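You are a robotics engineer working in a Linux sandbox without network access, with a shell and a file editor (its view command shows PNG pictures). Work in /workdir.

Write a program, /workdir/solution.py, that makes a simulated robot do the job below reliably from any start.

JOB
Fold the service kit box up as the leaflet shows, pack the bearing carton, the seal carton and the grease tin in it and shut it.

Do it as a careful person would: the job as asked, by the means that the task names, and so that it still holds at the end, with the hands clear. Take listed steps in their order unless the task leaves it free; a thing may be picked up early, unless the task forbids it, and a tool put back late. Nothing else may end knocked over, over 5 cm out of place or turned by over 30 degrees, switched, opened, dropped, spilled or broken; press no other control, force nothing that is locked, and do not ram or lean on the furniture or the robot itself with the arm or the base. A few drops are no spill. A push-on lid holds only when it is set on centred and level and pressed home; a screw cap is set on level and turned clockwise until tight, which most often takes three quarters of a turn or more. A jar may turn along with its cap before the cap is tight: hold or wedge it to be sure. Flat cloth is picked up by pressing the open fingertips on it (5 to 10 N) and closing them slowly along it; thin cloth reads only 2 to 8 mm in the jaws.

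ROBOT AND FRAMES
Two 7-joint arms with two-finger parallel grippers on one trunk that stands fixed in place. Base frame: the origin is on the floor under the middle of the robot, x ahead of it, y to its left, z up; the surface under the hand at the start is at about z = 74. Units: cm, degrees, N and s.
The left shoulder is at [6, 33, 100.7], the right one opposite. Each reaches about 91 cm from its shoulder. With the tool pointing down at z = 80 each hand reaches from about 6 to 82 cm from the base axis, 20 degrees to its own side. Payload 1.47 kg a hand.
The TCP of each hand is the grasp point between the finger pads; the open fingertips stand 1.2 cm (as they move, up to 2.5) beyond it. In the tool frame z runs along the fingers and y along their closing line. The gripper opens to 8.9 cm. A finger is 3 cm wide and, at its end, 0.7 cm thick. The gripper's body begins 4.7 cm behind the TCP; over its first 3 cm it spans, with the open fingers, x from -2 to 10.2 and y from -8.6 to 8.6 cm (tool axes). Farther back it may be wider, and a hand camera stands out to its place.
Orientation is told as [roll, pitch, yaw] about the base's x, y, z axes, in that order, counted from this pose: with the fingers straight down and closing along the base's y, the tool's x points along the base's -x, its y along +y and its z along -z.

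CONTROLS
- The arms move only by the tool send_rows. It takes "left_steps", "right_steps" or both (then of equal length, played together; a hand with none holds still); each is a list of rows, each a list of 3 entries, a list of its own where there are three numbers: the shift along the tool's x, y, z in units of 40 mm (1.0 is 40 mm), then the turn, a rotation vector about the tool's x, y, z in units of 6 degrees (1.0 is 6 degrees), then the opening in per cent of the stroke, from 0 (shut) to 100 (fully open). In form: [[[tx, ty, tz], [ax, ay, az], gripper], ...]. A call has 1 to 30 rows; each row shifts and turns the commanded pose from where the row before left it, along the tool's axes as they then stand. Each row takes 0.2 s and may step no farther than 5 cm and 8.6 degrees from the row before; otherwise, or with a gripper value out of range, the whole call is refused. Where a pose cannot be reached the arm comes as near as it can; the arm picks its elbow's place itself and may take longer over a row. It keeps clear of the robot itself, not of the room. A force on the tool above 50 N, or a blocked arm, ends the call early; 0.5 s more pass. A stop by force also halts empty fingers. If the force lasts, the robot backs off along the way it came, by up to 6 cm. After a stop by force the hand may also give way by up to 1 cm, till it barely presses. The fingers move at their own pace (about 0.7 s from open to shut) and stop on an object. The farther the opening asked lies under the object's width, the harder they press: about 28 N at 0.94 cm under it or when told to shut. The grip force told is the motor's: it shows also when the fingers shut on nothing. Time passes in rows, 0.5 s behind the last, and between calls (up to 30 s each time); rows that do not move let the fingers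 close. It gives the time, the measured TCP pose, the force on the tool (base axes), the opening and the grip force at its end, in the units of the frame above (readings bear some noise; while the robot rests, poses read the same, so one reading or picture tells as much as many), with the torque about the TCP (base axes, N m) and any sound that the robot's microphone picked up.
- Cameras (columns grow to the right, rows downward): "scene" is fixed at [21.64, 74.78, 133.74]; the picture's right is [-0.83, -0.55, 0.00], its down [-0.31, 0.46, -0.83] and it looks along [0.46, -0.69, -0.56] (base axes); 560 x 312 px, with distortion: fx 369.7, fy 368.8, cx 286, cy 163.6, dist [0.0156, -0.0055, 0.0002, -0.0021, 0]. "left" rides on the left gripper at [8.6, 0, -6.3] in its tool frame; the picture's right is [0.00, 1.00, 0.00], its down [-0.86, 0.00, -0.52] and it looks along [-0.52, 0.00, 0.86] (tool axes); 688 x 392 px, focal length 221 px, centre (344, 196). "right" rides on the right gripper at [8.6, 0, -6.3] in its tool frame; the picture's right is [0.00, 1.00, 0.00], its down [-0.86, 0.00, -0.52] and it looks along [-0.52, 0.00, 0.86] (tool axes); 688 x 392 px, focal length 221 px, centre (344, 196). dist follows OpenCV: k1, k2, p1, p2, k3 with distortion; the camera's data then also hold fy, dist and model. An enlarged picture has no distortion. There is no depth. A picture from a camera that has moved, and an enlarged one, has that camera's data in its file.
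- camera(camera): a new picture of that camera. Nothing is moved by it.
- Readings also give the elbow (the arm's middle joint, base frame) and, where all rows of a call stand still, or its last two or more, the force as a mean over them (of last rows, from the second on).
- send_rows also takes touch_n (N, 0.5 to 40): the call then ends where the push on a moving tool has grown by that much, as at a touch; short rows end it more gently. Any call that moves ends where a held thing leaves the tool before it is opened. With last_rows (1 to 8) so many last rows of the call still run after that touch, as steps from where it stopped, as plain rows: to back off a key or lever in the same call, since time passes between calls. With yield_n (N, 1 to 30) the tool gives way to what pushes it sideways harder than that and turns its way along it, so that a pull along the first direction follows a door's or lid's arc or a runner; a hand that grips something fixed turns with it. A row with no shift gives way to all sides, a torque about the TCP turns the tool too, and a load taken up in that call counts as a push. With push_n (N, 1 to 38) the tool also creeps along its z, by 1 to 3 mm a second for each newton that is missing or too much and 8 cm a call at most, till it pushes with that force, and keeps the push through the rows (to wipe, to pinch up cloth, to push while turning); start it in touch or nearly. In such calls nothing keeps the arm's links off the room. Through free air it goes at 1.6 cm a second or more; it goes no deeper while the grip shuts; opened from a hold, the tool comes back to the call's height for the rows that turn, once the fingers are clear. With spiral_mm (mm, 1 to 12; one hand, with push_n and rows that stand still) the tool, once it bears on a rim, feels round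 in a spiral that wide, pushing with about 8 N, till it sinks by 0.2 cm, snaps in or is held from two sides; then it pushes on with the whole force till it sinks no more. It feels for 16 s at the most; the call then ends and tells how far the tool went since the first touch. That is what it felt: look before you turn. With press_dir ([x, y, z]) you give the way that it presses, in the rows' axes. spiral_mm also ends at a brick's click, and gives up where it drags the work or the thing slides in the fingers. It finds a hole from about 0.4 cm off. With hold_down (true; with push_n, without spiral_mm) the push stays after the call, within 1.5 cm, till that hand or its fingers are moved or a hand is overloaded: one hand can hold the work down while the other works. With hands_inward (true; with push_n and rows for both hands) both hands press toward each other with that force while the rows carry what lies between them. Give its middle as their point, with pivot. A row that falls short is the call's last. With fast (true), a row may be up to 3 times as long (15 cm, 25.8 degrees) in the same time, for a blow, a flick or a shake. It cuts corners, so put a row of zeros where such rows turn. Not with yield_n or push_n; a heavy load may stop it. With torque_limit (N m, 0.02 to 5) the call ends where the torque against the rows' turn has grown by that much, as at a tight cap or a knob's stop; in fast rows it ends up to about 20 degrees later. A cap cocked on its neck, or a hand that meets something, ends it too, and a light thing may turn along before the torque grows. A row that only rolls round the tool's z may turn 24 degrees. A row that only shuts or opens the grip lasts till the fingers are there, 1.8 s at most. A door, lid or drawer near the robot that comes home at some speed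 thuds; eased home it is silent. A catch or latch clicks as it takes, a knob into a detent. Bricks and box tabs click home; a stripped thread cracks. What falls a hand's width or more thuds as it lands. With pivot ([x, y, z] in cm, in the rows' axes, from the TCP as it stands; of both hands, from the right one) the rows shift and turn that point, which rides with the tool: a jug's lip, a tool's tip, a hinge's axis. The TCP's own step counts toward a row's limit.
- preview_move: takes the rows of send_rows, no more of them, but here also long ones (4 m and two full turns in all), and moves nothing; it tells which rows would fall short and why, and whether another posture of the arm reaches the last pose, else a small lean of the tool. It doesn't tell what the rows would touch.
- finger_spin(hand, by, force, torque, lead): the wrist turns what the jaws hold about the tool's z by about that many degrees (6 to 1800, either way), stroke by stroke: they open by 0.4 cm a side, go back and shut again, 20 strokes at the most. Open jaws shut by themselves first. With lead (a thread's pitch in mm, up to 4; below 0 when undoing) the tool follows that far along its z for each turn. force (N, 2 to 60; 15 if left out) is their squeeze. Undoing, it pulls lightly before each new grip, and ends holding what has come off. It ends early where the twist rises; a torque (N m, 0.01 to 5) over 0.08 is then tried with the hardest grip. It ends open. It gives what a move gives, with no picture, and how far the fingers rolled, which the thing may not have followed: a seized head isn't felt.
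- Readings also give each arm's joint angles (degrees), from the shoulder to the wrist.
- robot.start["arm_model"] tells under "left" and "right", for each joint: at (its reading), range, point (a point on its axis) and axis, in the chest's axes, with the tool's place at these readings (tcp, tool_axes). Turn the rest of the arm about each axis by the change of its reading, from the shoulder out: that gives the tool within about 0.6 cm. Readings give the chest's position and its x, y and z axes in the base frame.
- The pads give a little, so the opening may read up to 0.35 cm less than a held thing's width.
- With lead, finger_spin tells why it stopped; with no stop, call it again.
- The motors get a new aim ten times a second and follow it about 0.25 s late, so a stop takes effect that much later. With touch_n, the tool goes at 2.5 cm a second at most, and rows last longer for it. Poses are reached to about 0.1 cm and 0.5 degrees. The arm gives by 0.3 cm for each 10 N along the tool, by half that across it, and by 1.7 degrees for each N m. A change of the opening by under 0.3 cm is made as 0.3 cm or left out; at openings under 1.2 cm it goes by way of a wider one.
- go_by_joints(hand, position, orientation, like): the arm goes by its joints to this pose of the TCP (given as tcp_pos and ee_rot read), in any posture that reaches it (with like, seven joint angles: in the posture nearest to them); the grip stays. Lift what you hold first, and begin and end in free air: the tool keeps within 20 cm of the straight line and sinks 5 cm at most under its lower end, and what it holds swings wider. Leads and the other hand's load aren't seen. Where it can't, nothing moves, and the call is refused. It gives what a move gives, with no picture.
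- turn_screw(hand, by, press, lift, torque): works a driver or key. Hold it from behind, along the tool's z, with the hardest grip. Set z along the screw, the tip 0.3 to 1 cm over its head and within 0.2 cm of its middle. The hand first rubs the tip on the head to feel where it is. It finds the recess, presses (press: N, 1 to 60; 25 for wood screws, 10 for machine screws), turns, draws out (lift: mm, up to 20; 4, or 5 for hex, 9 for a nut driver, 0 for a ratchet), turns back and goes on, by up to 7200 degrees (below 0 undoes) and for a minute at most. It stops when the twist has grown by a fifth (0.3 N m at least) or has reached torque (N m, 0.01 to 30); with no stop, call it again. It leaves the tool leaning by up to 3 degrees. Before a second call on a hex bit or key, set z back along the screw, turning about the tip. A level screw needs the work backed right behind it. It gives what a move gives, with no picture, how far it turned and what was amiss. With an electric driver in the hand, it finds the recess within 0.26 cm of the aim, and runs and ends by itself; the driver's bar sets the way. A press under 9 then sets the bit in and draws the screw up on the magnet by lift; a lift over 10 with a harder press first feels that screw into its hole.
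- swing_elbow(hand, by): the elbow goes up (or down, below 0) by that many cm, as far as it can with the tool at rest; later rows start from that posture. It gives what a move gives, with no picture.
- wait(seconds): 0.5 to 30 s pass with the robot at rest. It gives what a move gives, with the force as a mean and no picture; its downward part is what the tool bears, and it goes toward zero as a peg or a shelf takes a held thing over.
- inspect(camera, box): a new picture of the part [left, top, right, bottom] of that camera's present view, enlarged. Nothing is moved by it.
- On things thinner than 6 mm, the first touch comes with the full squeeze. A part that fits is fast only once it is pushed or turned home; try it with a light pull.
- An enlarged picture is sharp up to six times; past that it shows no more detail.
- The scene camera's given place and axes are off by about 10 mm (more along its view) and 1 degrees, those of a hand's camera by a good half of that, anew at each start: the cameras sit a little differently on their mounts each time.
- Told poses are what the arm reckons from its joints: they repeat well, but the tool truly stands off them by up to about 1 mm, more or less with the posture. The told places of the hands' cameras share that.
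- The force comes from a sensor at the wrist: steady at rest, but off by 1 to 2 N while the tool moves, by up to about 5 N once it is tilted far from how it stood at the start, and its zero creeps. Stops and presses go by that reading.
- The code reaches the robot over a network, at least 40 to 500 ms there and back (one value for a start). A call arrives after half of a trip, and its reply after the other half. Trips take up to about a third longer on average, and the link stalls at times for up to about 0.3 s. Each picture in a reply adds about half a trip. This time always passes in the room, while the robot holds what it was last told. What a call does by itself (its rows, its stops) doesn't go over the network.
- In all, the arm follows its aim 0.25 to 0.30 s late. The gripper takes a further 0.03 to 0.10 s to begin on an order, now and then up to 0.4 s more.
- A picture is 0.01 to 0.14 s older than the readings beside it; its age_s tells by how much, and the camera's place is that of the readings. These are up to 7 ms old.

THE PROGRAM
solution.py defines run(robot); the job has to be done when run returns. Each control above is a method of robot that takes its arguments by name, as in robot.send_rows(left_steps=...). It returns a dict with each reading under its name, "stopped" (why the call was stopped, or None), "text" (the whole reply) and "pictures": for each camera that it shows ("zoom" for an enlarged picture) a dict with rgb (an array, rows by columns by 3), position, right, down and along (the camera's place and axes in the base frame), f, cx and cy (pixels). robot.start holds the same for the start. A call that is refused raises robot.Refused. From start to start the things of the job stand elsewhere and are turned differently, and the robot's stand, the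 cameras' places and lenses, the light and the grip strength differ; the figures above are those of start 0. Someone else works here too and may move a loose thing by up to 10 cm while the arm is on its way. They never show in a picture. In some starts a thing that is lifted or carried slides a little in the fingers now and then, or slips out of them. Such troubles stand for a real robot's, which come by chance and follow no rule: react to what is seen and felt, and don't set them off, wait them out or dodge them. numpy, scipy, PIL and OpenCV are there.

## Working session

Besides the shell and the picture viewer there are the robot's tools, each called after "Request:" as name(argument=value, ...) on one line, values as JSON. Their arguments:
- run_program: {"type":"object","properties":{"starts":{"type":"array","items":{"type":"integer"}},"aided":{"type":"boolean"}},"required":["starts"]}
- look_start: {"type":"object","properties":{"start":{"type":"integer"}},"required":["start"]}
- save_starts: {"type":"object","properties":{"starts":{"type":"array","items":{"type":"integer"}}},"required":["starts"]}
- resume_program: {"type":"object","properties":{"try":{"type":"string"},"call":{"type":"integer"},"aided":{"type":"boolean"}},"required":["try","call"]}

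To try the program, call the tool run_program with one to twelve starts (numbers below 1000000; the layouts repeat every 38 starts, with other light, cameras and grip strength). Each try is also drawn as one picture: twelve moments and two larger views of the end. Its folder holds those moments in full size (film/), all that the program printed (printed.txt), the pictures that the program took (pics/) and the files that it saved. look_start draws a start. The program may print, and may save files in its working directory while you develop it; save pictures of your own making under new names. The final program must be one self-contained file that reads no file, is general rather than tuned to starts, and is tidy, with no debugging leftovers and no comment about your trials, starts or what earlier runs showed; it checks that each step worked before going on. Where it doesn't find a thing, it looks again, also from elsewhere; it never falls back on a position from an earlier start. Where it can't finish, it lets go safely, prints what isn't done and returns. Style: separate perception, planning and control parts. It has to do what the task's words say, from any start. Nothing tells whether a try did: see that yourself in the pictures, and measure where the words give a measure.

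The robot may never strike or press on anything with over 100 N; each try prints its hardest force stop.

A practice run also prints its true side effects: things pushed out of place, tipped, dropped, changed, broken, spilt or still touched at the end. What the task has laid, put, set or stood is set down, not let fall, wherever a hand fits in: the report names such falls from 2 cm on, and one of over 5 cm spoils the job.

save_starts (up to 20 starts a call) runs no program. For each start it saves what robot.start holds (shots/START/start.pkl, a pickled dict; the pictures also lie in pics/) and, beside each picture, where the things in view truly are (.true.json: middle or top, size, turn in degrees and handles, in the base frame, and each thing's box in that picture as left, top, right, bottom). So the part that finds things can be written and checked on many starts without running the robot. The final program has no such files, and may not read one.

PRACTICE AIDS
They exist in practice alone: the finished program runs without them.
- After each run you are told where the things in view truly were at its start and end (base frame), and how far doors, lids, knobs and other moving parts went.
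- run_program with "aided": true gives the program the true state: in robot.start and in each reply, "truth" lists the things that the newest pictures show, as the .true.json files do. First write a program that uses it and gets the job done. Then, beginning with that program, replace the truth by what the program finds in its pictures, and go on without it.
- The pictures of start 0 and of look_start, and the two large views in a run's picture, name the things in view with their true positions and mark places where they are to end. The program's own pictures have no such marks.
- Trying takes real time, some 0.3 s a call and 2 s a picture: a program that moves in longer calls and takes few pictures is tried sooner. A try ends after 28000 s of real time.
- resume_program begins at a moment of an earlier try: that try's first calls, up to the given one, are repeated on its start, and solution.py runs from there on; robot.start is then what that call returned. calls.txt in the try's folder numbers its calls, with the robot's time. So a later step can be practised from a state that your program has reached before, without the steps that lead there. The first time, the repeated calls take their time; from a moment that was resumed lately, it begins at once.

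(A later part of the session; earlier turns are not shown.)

View /workdir/v/m.png

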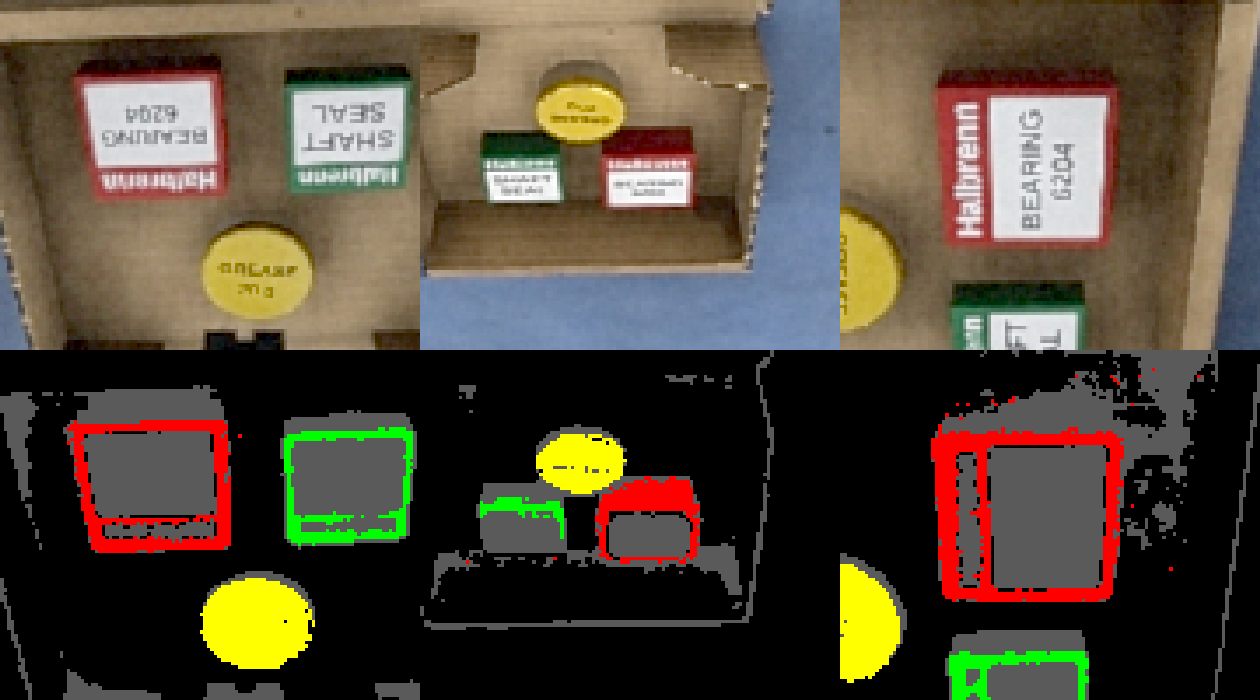

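```bash
cd /workdir && ls && wc -l src/*.py && cat mk.sh && cat src/a_geom.py src/b_arm.py
```

```text
__pycache__
dev
mk.sh
pics
runs
shots
solution.py
src
start0
tools
v
  141 src/a_geom.py
  170 src/b_arm.py
  112 src/c_box.py
  333 src/d_see.py
  228 src/e_plan.py
  428 src/f_skill.py
  272 src/g_job.py
 1684 total
#!/bin/sh
# mk.sh final | mk.sh [python line appended after the dev hooks]
cd /workdir; S="src/a_geom.py src/c_box.py src/d_see.py src/e_plan.py src/b_arm.py src/f_skill.py src/g_job.py"
if [ "$1" = final ]; then cat $S > solution.py; else cat $S dev/model.py dev/hooks.py > solution.py; printf '%s\n' "$@" >> solution.py; fi
python3 -m py_compile solution.py
import re
from collections import namedtuple

import cv2
import numpy as np
from scipy.optimize import least_squares
from scipy.spatial.transform import Rotation

# ======================================================================
# Geometry helpers
# ======================================================================

HANDS = ("left", "right")
UP = np.array([0.0, 0.0, 1.0])
TOOL_DOWN = np.diag([-1.0, 1.0, -1.0])
STROKE = 8.88
TIP_THICKNESS = 0.6
TIP_HALF_WIDTH = 1.5


class Trouble(Exception):
    """A step could not be done."""


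def vec(*values):
    return np.array(values, float)


def unit(v):
    v = np.asarray(v, float)
    return v / np.linalg.norm(v)


def sin(degrees):
    return np.sin(np.radians(degrees))


def cos(degrees):
    return np.cos(np.radians(degrees))


def wrap(degrees, period=360.0):
    return (degrees + period / 2) % period - period / 2


def spun(rotation_vector):
    return cv2.Rodrigues(np.asarray(rotation_vector, float))[0]


def turn(axis, degrees):
    return spun(unit(axis) * np.radians(degrees))


def rotvec(matrix):
    return Rotation.from_matrix(matrix).as_rotvec()


def tool_axes(along, camera_side):
    """Tool axes with the fingers along one direction and the camera toward another."""
    z = unit(along)
    x = unit(np.asarray(camera_side, float) - z * (z @ camera_side))
    return np.column_stack([x, np.cross(z, x), z])


def tip_length(opening):
    """How far the fingertips stand beyond the TCP at this opening."""
    spread = 3.546 - (STROKE - opening) / 2
    return np.sqrt(5.5 ** 2 - spread ** 2) - 3.004


def tips_at(point, axes, opening=0.0, across=0.0):
    """The pose that puts the fingertips at a point; across picks a place along the tips' width."""
    return point - axes @ (across, 0, tip_length(opening)), axes, opening


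def raised(pose, height):
    return (pose[0] + UP * height,) + tuple(pose[1:])


def swung(pose, centre, axis, degrees):
    """A pose turned about a line."""
    rotation = turn(axis, degrees)
    return (centre + rotation @ (pose[0] - centre), rotation @ pose[1]) + tuple(pose[2:])


def between(start, end, step=3.0, angle=8.0, rows=1):
    """Evenly spaced poses on the straight way from one pose to another."""
    (p, a), (q, b) = start[:2], end[:2]
    spin = rotvec(a.T @ b)
    n = int(max(rows, np.ceil(np.linalg.norm(q - p) / step), np.ceil(np.degrees(np.linalg.norm(spin)) / angle)))
    return [(p + (q - p) * k / n, a @ spun(spin * k / n)) + tuple(end[2:])
            for k in range(1, n + 1)]


class Kinematics:
    """One arm's joint model, used to choose plain elbow-up postures."""

    def __init__(self, model, chest, chest_axes):
        axes = np.array(chest_axes, float).T
        self.at = np.array(model["at"], float)
        self.range = np.array(model["range"], float)
        self.axis = [axes @ unit(a) for a in model["axis"]]
        self.point = [chest + axes @ p for p in model["point"]]
        self.tcp = chest + axes @ model["tcp"]
        self.tool = Rotation.from_matrix(axes @ np.array(model["tool_axes"], float).T).as_matrix()

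    def chain(self, joints):
        """The tool's pose, and a point on each joint's axis with that axis."""
        rotation, shift, hinges = np.eye(3), np.zeros(3), []
        for axis, point, change in zip(self.axis, self.point, joints - self.at):
            hinges.append((rotation @ point + shift, rotation @ axis))
            step = turn(axis, change)
            shift = shift + rotation @ (point - step @ point)
            rotation = rotation @ step
        return rotation @ self.tcp + shift, rotation @ self.tool, hinges

    def forward(self, joints):
        return self.chain(joints)[:2]

    def give(self, joints, force, torque):
        """Shift (cm) and turn (rad) of the tool under a force (N) and a torque (N m)."""
        tcp, axes, hinges = self.chain(joints)
        jacobian = np.array([np.concatenate([np.cross(a, tcp - p) / 100, a]) for p, a in hinges]).T
        motion = jacobian @ jacobian.T @ np.concatenate([force, torque]) / 950
        along = axes[:, 2] * (axes[:, 2] @ force)
        return 100 * motion[:3] + 0.027 * along + 0.019 * (force - along), motion[3:] + 0.028 * torque

    def posture(self, position, axes):
        """Joint angles that reach the pose with the elbow up, or None."""
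        reach = position - 20 * axes[:, 2] - self.point[0]
        heading = np.degrees(np.arctan2(reach[1], reach[0]))
        camera = np.degrees(np.arctan2(axes[1, 0], axes[0, 0]))
        mirror = np.sign(self.axis[0][2])
        seed = vec(mirror * heading, 15, 0, 125, 0, 40, mirror * np.clip(wrap(heading - camera), -165, 165))

        def error(joints):
            p, r = self.forward(joints)
            return np.concatenate([p - position, 20 * rotvec(r.T @ axes), 0.001 * (joints - seed)[[2, 4]]])

        fit = least_squares(error, seed, bounds=(self.range[:, 0] + 3, self.range[:, 1] - 3), max_nfev=60)
        return fit.x if np.abs(fit.fun[:6]).max() < 0.2 else None


# ======================================================================
# Control: the arms
# ======================================================================

class Rig:
    """The robot with its latest readings and its two arms."""

    def __init__(self, robot):
        self.robot = robot
        self.reading = dict(robot.start)
        self.clicks = 0
        self.arms = {hand: Arm(self, hand) for hand in HANDS}

    def call(self, control, **arguments):
        reply = getattr(self.robot, control)(**arguments)
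        self.reading.update(reply)
        self.clicks += sum(line.count("click") for line in re.findall(r"heard:.*", reply["text"]))
        for hand, arm in self.arms.items():
            if f"({hand} hand)" in (reply["stopped"] or "") and hand + "_steps" not in arguments:
                arm.aim = arm.pose
        return reply

    def together(self, ways):
        """Play one way of equal length for each arm; gives why it stopped early, or None."""
        for first in range(0, len(next(iter(ways.values()))), 30):
            parts = {arm: way[first:first + 30] for arm, way in ways.items()}
            stopped = self.call("send_rows", **{arm.hand + "_steps": arm.rows(part) for arm, part in parts.items()})["stopped"]
            for arm, part in parts.items():
                arm.aim = arm.pose if stopped else tuple(part[-1][:2])
            if stopped:
                return stopped
        return None


class Arm:
    """One arm. It keeps the pose last asked for, since rows count from there."""

    def __init__(self, rig, hand):
        self.rig, self.hand = rig, hand
        start = rig.reading
        self.side = 1.0 if hand == "left" else -1.0
        self.model = Kinematics(start["arm_model"][hand], np.array(start["chest position"]), start["chest axes"])
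        self.aim = self.pose
        self.opening = min(self.width, STROKE)
        self.way_out = []
        self.duty = None

    def read(self, name):
        return np.array(self.rig.reading[f"{self.hand}_{name}"], float)

    @property
    def pose(self):
        return self.read("tcp_pos"), Rotation.from_euler("xyz", self.read("ee_rot"), degrees=True).as_matrix() @ TOOL_DOWN

    @property
    def force(self):
        return self.read("contact_force")

    @property
    def width(self):
        return float(self.read("width"))

    @property
    def tip(self):
        position, axes = self.pose
        return position + axes[:, 2] * tip_length(self.width)

    def rows(self, way):
        (p, a), opening, rows = self.aim, self.opening, []
        for q, b, *rest in way:
            opening = rest[0] if rest else opening
            rows.append([(a.T @ (q - p) / 4).tolist(), (np.degrees(rotvec(a.T @ b)) / 6).tolist(),
                         float(np.clip(100 * opening / STROKE, 0, 100))])
            p, a = q, b
        return rows

    def follow(self, way, heed_grip=False, **options):
        """Play a list of (position, axes[, opening]); gives why it stopped early, or None.

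        Card that leaves the fingers ends the way only with heed_grip."""
        way = [pose for start, end in zip([self.aim] + way, way) for pose in between(start, end, 4.5, 8.4)]
        while way:
            part, way = way[:30], way[30:]
            rows = self.rows(part)
            reply = self.rig.call("send_rows", **{self.hand + "_steps": rows}, **options)
            stopped = reply["stopped"]
            if not stopped:
                self.aim, self.opening = tuple(part[-1][:2]), rows[-1][2] * STROKE / 100
                if "short by" in reply["text"] and np.linalg.norm(self.pose[0] - self.aim[0]) > 1.5:
                    self.aim = self.pose
                    return "out of reach"
                continue
            found = re.search(r"in row (\d+)", stopped)
            row = min(int(found.group(1)), len(part)) - 1 if found else len(part) - 1
            self.opening = rows[row][2] * STROKE / 100
            before, after = (self.aim if row == 0 else part[row - 1]), part[row]
            line = after[0] - before[0]
            if "row's line" in stopped and line @ line > 1e-8:
                share = (self.pose[0] - before[0]) @ line / (line @ line)
                spin = rotvec(before[1].T @ after[1]) * np.clip(share, 0, 1)
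                self.aim = before[0] + line * share, before[1] @ spun(spin)
            else:
                self.aim = self.pose
            if heed_grip or "left the tool" not in stopped:
                return stopped
            rest = part[row + 1:] or part[-1:]
            way = between(self.aim, rest[0], 4.5, 8.4) + rest[1:] + way
        return None

    def sweep(self, way, **options):
        """Play a way that has to run to its end."""
        stopped = self.follow(way, **options)
        if stopped:
            raise Trouble(f"the {self.hand} hand was stopped: {stopped}")

    def line(self, pose, rows=1, step=3.0):
        return between(self.aim, pose, step, rows=rows)

    def shift(self, by, rows=1, step=3.0, **options):
        return self.follow(self.line((self.aim[0] + by, self.aim[1]), rows, step), **options)

    def rise(self, z, opening=None):
        """Go straight up to this height, if below it."""
        opening = self.opening if opening is None else opening
        if self.aim[0][2] < z - 0.5 or abs(opening - self.opening) > 0.3:
            self.follow(self.line((vec(*self.aim[0][:2], max(z, self.aim[0][2])), self.aim[1], opening), 2))

    def travel(self, position, axes):
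        """Go through free air to a pose, in the plain posture."""
        posture = self.model.posture(position, axes)
        if posture is None:
            raise Trouble(f"the {self.hand} hand cannot reach {np.round(position, 1)}")
        angles = Rotation.from_matrix(axes @ TOOL_DOWN).as_euler("xyz", degrees=True)
        try:
            self.rig.call("go_by_joints", hand=self.hand, position=position.tolist(),
                          orientation=angles.tolist(), like=posture.tolist())
        except self.rig.robot.Refused:
            self.follow(self.line((position, axes)))
        if np.linalg.norm(self.pose[0] - position) > 0.6:
            self.aim = self.pose
            raise Trouble(f"the {self.hand} hand did not get to {np.round(position, 1)}")
        self.aim = position, axes

    def loaded(self, pose, force, point):
        """What to ask for so that the tool stands at a pose while a force bears on a point of it."""
        shift, spin = self.model.give(self.read("joint angles"), force, np.cross(point - pose[0], force) / 100)
        return (pose[0] - shift, spun(-spin) @ pose[1]) + tuple(pose[2:])

    def touch(self, by, newtons=3.0, step=0.3):
        """Move until something is felt; tells whether it was."""
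        return self.shift(by, step=step, touch_n=newtons) is not None

    def press_down(self, newtons, point):
        """From a touch, press straight down and keep the force while the other hand works."""
        pose = self.pose
        goal = self.loaded(pose, newtons * UP, point)
        self.way_out = between(goal, pose, rows=4) + [raised(pose, z) for z in (0.3, 0.6)]
        self.follow(self.line(goal, 4))
        way = unit(goal[0] - pose[0])
        self.rig.call("send_rows", **{self.hand + "_steps": self.rows([self.aim] * 2)},
                      push_n=-newtons * way[2], hold_down=True, press_dir=(self.aim[1].T @ way).tolist())

    def let_go(self, rise=9.0):
        """Undo a press or a pinch the way it was put on, so that nothing is dragged, and rise."""
        way, self.way_out, self.duty = self.way_out, [], None
        if way:
            self.follow(way + between(way[-1], raised(way[-1], rise), rows=4))
            self.aim = self.pose
```

```bash
cd /workdir && cat src/c_box.py src/e_plan.py
```

```text
# ======================================================================
# The box as a set of hinged panels
# ======================================================================
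# In the box's frame u runs away from the robot, v from the front wall to the lid and z up
# from the table. Panels are drawn where they lie in the flat blank.

TABLE = 74.0
CARD = 0.3
SIDE_U, FRONT_V, EAR_V, WALL, LID_V, WING_U, FLAP_V = 9.15, 8.15, 7.82, 3.81, 11.96, 8.7, 27.26
WALL_TOP, WING_DEPTH, FLAP_DEPTH = 0.67, 3.0, 2.93
SIDES = {1: "far", -1: "near"}
ENDS = {-1: "front", 1: "back"}

Panel = namedtuple("Panel", "parent hinge outward outline")


def blank_panels():
    def across(parent, start, end, *half_widths):
        half = list(zip(half_widths, (start, end)))
        return Panel(parent, vec(0, start, CARD / 2), vec(0, np.sign(end - start), 0),
                     np.array(half + [(-u, v) for u, v in half[::-1]]))

    panels = {
        "base": across(None, -FRONT_V, FRONT_V, SIDE_U, SIDE_U),
        "front wall": across("base", -FRONT_V, -FRONT_V - WALL, 9.25, 9.25),
        "wall top": across("front wall", -FRONT_V - WALL, -FRONT_V - WALL - WALL_TOP, 8.85, 8.85),
        "inner wall": across("wall top", -FRONT_V - WALL - WALL_TOP, -16.3, 8.8, 8.62),
        "back wall": across("base", FRONT_V, LID_V, 9.25, 9.25),
        "lid": across("back wall", LID_V, FLAP_V, WING_U, WING_U),
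        "flap": across("lid", FLAP_V, FLAP_V + FLAP_DEPTH, 8.16, 7.1),
    }
    for k, side in SIDES.items():
        def mirrored(*outline):
            return np.array(outline) * (k, 1)

        rim = 12.92
        panels[f"{side} side"] = Panel("base", vec(k * SIDE_U, 0, CARD / 2), vec(k, 0, 0),
                                       mirrored((SIDE_U, -EAR_V), (rim, -EAR_V), (rim, EAR_V), (SIDE_U, EAR_V)))
        for e, end in ((-1, -12.75), (1, 12.34)):
            panels[f"{side} {ENDS[e]} ear"] = Panel(
                f"{side} side", vec(0, e * EAR_V, CARD / 2), vec(0, e, 0),
                mirrored((9.4, e * EAR_V), (12.74, e * EAR_V), (12.74, end - 2 * e), (11.75, end), (9.4, end)))
        panels[f"{side} wing"] = Panel(
            "lid", vec(k * WING_U, 0, CARD / 2), vec(k, 0, 0),
            mirrored((WING_U, 12.6), (9.75, 13.1), (10.6, 13.85), (11.3, 14.85), (11.7, 16.1), (11.7, 25.4), (WING_U, 26.53)))
        panels[f"{side} tab"] = Panel("inner wall", vec(0, -16.3, CARD / 2), vec(0, -1, 0),
                                      mirrored((3.3, -16.3), (6.8, -16.3), (6.6, -16.6), (3.5, -16.6)))
    return panels


PANELS = blank_panels()


class Box:
    """Where the box lies (x, y, yaw), which side its lid is on and how far each crease is folded."""

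    def __init__(self, place, lid_side, angles=None):
        self.place, self.lid_side = np.array(place, float), lid_side
        self.angles = {**dict.fromkeys(PANELS, 0.0), **(angles or {})}
        self.origin = vec(*self.place[:2], TABLE)
        self.axes = turn(UP, self.place[2]) * (1, lid_side, 1)

    def at(self, place):
        return Box(place, self.lid_side, self.angles)

    def folded(self, angles):
        return Box(self.place, self.lid_side, {**self.angles, **angles})

    def point(self, u, v, z=0.0):
        return self.origin + self.axes @ (u, v, z)

    def direction(self, u, v, z=0.0):
        return self.axes @ (u, v, z)

    def local(self, points):
        return (points - self.origin) @ self.axes

    def frames(self):
        """For each panel, the matrix and the shift that take it from the flat blank into the room."""
        frames = {None: (self.axes, self.origin)}
        for name, panel in PANELS.items():
            matrix, shift = frames[panel.parent]
            fold = spun(vec(panel.outward[1], -panel.outward[0], 0) * np.radians(self.angles[name]))
            frames[name] = matrix @ fold, shift + matrix @ (panel.hinge - fold @ panel.hinge)
        return frames

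    def corners(self):
        """The corners of each panel, of both its faces."""
        frames = self.frames()
        return {name: prism(panel.outline, 0, CARD) @ frames[name][0].T + frames[name][1]
                for name, panel in PANELS.items()}


def prism(outline, bottom, top):
    return np.vstack([np.c_[outline, np.full(len(outline), z)] for z in (bottom, top)])


def rim_points(panel, spacing=0.6):
    """Points along a panel's outline, with the outline's outward normal at each."""
    points, normals = [], []
    for start, end in zip(panel.outline, np.roll(panel.outline, -1, 0)):
        count = int(np.linalg.norm(end - start) / spacing)
        normal = unit((end - start)[::-1] * (1, -1))
        normal *= np.sign(normal @ (start - panel.outline.mean(0)))
        points += [(*(start + (end - start) * (i + 1) / (count + 1)), 0) for i in range(count)]
        normals += [(*normal, 0)] * count
    return np.array(points), np.array(normals)


RIMS = {name: rim_points(panel) for name, panel in PANELS.items()}


# ======================================================================
# Planning: tool poses at the box
# ======================================================================

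class Crease:
    """A cross-section through a level crease: s runs inward from it and z up from the table."""

    def __init__(self, origin, inward, camera, length):
        self.origin, self.inward, self.camera, self.length = origin, inward, camera, length

    def direction(self, q):
        return self.inward * q[0] + UP * q[1]

    def point(self, q):
        return self.origin + self.direction(q)

    def section(self, point):
        return vec((point - self.origin) @ self.inward, point[2] - self.origin[2])

    @staticmethod
    def on(angle, radius, out=CARD / 2):
        """A point on the outer face of the panel when it is folded by this angle."""
        return vec(-radius * cos(angle) - out * sin(angle), CARD / 2 + radius * sin(angle) - out * cos(angle))

    def grip(self, q, tilt=0.0, opening=0.0, offset=0.0):
        """The pose with the point that lies offset cm inward along the line of the fingertips at q."""
        axes = tool_axes(-self.inward * sin(tilt) - UP * cos(tilt), self.camera)
        return tips_at(self.point(np.array(q) - offset * vec(cos(tilt), -sin(tilt))), axes, opening)

    def prod(self, q):
        """The pose with the inner corner of the shut fingertips at q."""
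        return self.grip(q, offset=TIP_THICKNESS)

    def span(self, outer, inner):
        """The pose with one fingertip at each of two points."""
        gap = np.array(inner) - outer
        return self.grip(outer, -np.degrees(np.arctan2(gap[1], gap[0])), np.linalg.norm(gap), -np.linalg.norm(gap) / 2)


def crease_of(box, name):
    """The cross-section in which a panel is raised, with the camera on the working hand's side."""
    panel = PANELS[name]
    along, camera, length = {"side": ((0, -3), (0, -1), WALL), "wing": ((0, 22), (0, 1), WING_DEPTH),
                             "wall": ((0, 0), (1, 0), 8.15), "flap": ((0, 0), (1, 0), FLAP_DEPTH)}[name.split()[-1]]
    return Crease(box.point(*(panel.hinge[:2] + along)), -box.direction(*panel.outward), box.direction(*camera), length)


def leaning(box, lean, camera):
    """Tool axes with the wrist leaning by (u, v) for each cm of height and the camera toward (u, v)."""
    return tool_axes(-UP - box.direction(*lean), box.direction(*camera))


def pressing(box, spot, lean, camera):
    """The pose in which the lowest corner of the shut fingertips stands on a spot."""
    axes = leaning(box, lean, camera)
    return tips_at(box.point(*spot), axes, 0.0, -TIP_HALF_WIDTH * np.sign(axes[2, 0]) * (abs(axes[2, 0]) > 0.02))


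def astride_side(box, k, v, lean, opening, outward=0.0):
    """The pose for pinching a side, leaning by degrees toward +v; outward tilts it with the side."""
    axes = leaning(box, (0, np.tan(np.radians(lean))), (0, np.sign(lean)))
    pose = tips_at(box.point(k * SIDE_U, v, 1.5 + TIP_HALF_WIDTH * abs(sin(lean))), axes, opening)
    return tilted_with_side(box, k, pose, outward)


def tilted_with_side(box, k, pose, degrees):
    return swung(pose, box.point(k * SIDE_U, 0, CARD / 2), np.cross(UP, box.direction(k, 0)), degrees)


def astride_front(box, k, opening):
    """The pose for pinching the front wall at one end, leaning toward that end."""
    return tips_at(box.point(6 * k, -EAR_V, 2.1), leaning(box, (0.36 * k, 0), (1, 0)), opening)


def behind_ear(box, k, e, angle, gap=0.0):
    """The pose with one finger's back on an ear at this angle; past 90 the other finger backs the side."""
    hinge, axes = vec(k * SIDE_U, e * EAR_V), leaning(box, (0, 0), (0, e))
    along, outer = vec(-k * sin(angle), e * cos(angle)), vec(k * cos(angle), e * sin(angle))
    finger = hinge + 2.7 * along + outer * (CARD / 2 + gap + np.abs(outer) @ (TIP_THICKNESS / 2, TIP_HALF_WIDTH))
    face = finger[0] + k * TIP_THICKNESS / 2
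    if angle > 90:
        opening = max(k * (hinge[0] - face) + CARD / 2 + np.interp(angle, (95, 125), (1.5, 0.05)) + gap, 0.3)
    else:
        opening = np.interp(angle, (0, 50), (1.5, 4.05 + gap))
    middle = box.point(face + k * opening / 2, finger[1], 2.3)
    return tips_at(tilted_with_side(box, k, (middle, axes), EAR_LEAN)[0],
                   tilted_with_side(box, k, (middle, axes), np.interp(angle, (60, 120), (0, EAR_LEAN)))[1], opening)


def behind_lid(box, wall, lid, radius, lean, gap=0.0):
    """The pose with the shut fingertips on the outside of the lid, radius cm from its crease."""
    along, outer = vec(0, cos(wall + lid), sin(wall + lid)), vec(0, sin(wall + lid), -cos(wall + lid))
    crease = vec(0, FRONT_V + WALL * cos(wall), CARD / 2 + WALL * sin(wall))
    axes = leaning(box, (0, np.tan(np.radians(lean))), (0, -1))
    stand_off = CARD / 2 + gap + TIP_HALF_WIDTH * abs(axes[:, 0] @ box.direction(*outer))
    return tips_at(box.point(*(crease + radius * along + stand_off * outer)), axes)


# ======================================================================
# Planning: the work place, and ways for the blank and the things
# ======================================================================

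EAR_LEAN = 7.0
SLOTS = {"bearing carton": (-3.6, -2.6), "seal carton": (3.6, -2.6), "grease tin": (0.0, 4.0)}
BLANK = (-13.0, -16.6), (13.0, 30.3)
WORK_ZONE = (-19.0, -28.0), (19.0, 39.0)
LID_ZONE = (-14.5, 5.0), (14.5, 36.0)
LOW_CARRY, WALL_CARRY = 2.6, 4.75


def outside(points, zone):
    """How far points lie outside a rectangular zone; below zero inside it."""
    low, high = np.array(zone)
    beyond = np.maximum(low - points[..., :len(low)], points[..., :len(low)] - high)
    return np.linalg.norm(np.maximum(beyond, 0), axis=-1) + np.minimum(beyond.max(-1), 0)


class Bench:
    """The free room on the table, and the plans that depend on it."""

    def __init__(self, clear, edge):
        self.edge = edge
        self.room = cv2.distanceTransform(np.uint8(clear), cv2.DIST_L2, 5) * Ground.CELL
        cells = Ground.CORNER + Ground.CELL * np.argwhere(cv2.dilate(np.uint8(clear), np.ones((3, 3))) > clear)
        self.fence = cells[(cells[:, 0] > edge + 25) & (np.abs(cells[:, 1]) < 52)]

    def room_at(self, points):
        return self.room[tuple(Ground.cells(points).T)]

    def work_place(self, lid_side):
        """Where the blank is folded: square to the robot, between both arms and clear of the leaflet."""
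        ahead = self.fence[np.abs(self.fence[:, 1] - 2 * lid_side) < 24, 0]
        return vec(max(min(52.5, ahead.min(initial=99) - 22.5), self.edge + 14.8), -5.5 * lid_side, 0)

    def slide(self, box, goal):
        """Places on the way to the goal that keep the blank off the leaflet and on the table."""
        def way(pull, share):
            middle = box.place + (goal - box.place) * share + vec(pull, 0, 0)
            return [*np.linspace(box.place, middle, 9)[1:], *np.linspace(middle, goal, 13)[1:]]

        def cost(places):
            boxes = [box.at(place) for place in places]
            gap = min(outside(b.local(np.c_[self.fence, self.fence[:, :1]]), BLANK).min(initial=9) for b in boxes)
            nearest = min(b.point(u, v)[0] for b in boxes for u, v in ((-5, -3), (-5, 20)))
            return -10 * min(gap, 3) + 10 * max(self.edge + 2 - nearest, 0) + np.abs(np.diff(places, axis=0)[:, 0]).sum() / 10

        return min((way(pull, share) for pull in (0, -3, -6)
                    for share in ((0.4, 0.4, 0.4), (0.8, 0, 0), (0, 0, 0.8), (0.8, 0, 0.8))), key=cost)

    def in_the_way(self, points, boxes):
        """Which points lie in the work zone of the last box or in the sweep of the others."""
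        return np.any([outside(boxes[-1].local(points), WORK_ZONE) < 0]
                      + [outside(box.local(points), BLANK) < 4.5 for box in boxes], axis=0)

    def free_spot(self, thing, others, boxes):
        """The nearest spot to which a thing can be put aside."""
        spots = np.array([(x, y, TABLE) for x in range(30, 67, 2) for y in range(-54, 55, 2)], float)
        good = self.room_at(spots) > 6.5
        for shift in (vec(0, 2.5, 0), vec(0, -2.5, 0), vec(2.5, 0, 0), vec(-2.5, 0, 0)):
            good &= ~self.in_the_way(spots + shift, boxes)
        for other in others:
            good &= np.linalg.norm(spots - other.foot, axis=1) > 10.5
        if not good.any():
            raise Trouble(f"there is no room to put the {thing.kind.name} aside")
        return spots[good][np.linalg.norm(spots[good] - thing.foot, axis=1).argmin()]

    def carry_ways(self, box, start, end):
        """Ways for a thing's foot, the best first: low over the table, round the raised lid, else over it."""
        corners = [box.point(15 * k, v) for k in (1, -1) for v in (36.5, 4.5)]
        vias = [[], [vec(end[0], start[1], TABLE)], corners[:2], corners[1:2], corners[2:], corners[3:]]
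        ways = []
        for via in vias:
            stops = [start, *via, end]
            points = np.vstack([np.linspace(a, b, int(np.linalg.norm(b - a) / 2.5) + 2) for a, b in zip(stops, stops[1:])])
            local, far = box.local(points), np.linalg.norm(points - start, axis=1) > 6
            near_walls = outside(local, BLANK if box.angles["back wall"] < 8 else ((-9.5, -8.5), (9.5, 9))) < 8
            points[:, 2] = TABLE + np.where(near_walls & (box.angles["far side"] > 8), WALL_CARRY, LOW_CARRY)
            over_lid = box.angles["back wall"] >= 8 and (outside(local, LID_ZONE) < 0).any()
            if over_lid:
                points[:, 2] = TABLE + 7 + 19 * sin(box.angles["back wall"])
            tight = np.maximum(4.5 - self.room_at(points[far]), 0).max(initial=0)
            ways.append((2.5 * len(points) + 200 * over_lid + 30 * tight, len(ways), points))
        return [points for _, _, points in sorted(ways)]

    def obstacles(self, box, others):
        frames = box.frames()
        clouds = [flat @ frames[name][0].T + frames[name][1] for name, (flat, _) in RIMS.items()]
        clouds = [cloud[cloud[:, 2] > TABLE + 0.6] for cloud in clouds]
        clouds += [np.c_[self.fence + (0.2 * z, 0), np.full(len(self.fence), TABLE + z)] for z in (1, 6, 11, 16)]
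        for other in others:
            top = other.corners()[len(other.corners()) // 2:]
            clouds += [top + (np.roll(top, 1, 0) - top) * share for share in (0, 0.25, 0.5, 0.75)]
        return np.vstack(clouds)


def holding(foot, yaw, lean, width):
    """The pose that holds a thing of this width low down by its sides, leaning about the closing line."""
    axes = turn(UP, yaw) @ tool_axes(vec(sin(lean), 0, -cos(lean)), vec(-1, 0, 0))
    return tips_at(foot + UP * (0.25 + TIP_HALF_WIDTH * sin(lean)), axes, width)


def hand_clearance(pose, opening, obstacles):
    """The least distance from the open hand to any of these points."""
    local = (obstacles - pose[0]) @ pose[1]
    local[:, 1] = np.abs(local[:, 1])
    parts = (((-1.5, opening / 2, -1), (1.5, opening / 2 + 1, 2.5)), ((-1.6, 0, -4.7), (1.6, opening / 2 + 3.2, -1)),
             ((-2, -1, -9), (10.2, 8.6, -4.7)), ((-5, -1, -25), (5, 5, -9)))
    return min(outside(local, part).min(initial=9) for part in parts)


def plan_transfer(arms, bench, box, thing, others, goal, goal_yaw):
    """Choose the hand, the grip and the way for taking a thing to a goal: (arm, yaw, lean, way)."""
    width, obstacles = thing.kind.width, bench.obstacles(box, others)
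    yaws = range(-90, 91, 30) if thing.kind.round else wrap(thing.yaw, 90) + np.arange(-90, 91, 90)
    grips = sorted(((yaw, lean) for yaw in yaws for lean in (0, 10, 18)), key=lambda grip: (
        abs(grip[0]) / 200 + grip[1] / 100
        - min(hand_clearance(holding(thing.foot, *grip, width), width + 2, obstacles), 1.5)))
    for way in bench.carry_ways(box, thing.foot, goal):
        for arm in sorted(arms, key=lambda arm: -arm.side * (thing.foot[1] + goal[1])):
            for yaw, lean in grips:
                end_yaw = yaw if goal_yaw is None else goal_yaw
                poses = [holding(thing.foot + UP * z, yaw, lean, width) for z in (0, 9)]
                poses += [holding(point, end_yaw, lean, width) for point in (goal, *way[3::3])]
                if all(arm.model.posture(pose[0] + vec(1, 0, 0), pose[1]) is not None for pose in poses):
                    return arm, yaw, lean, way
    raise Trouble(f"the {thing.kind.name} is out of reach")
```

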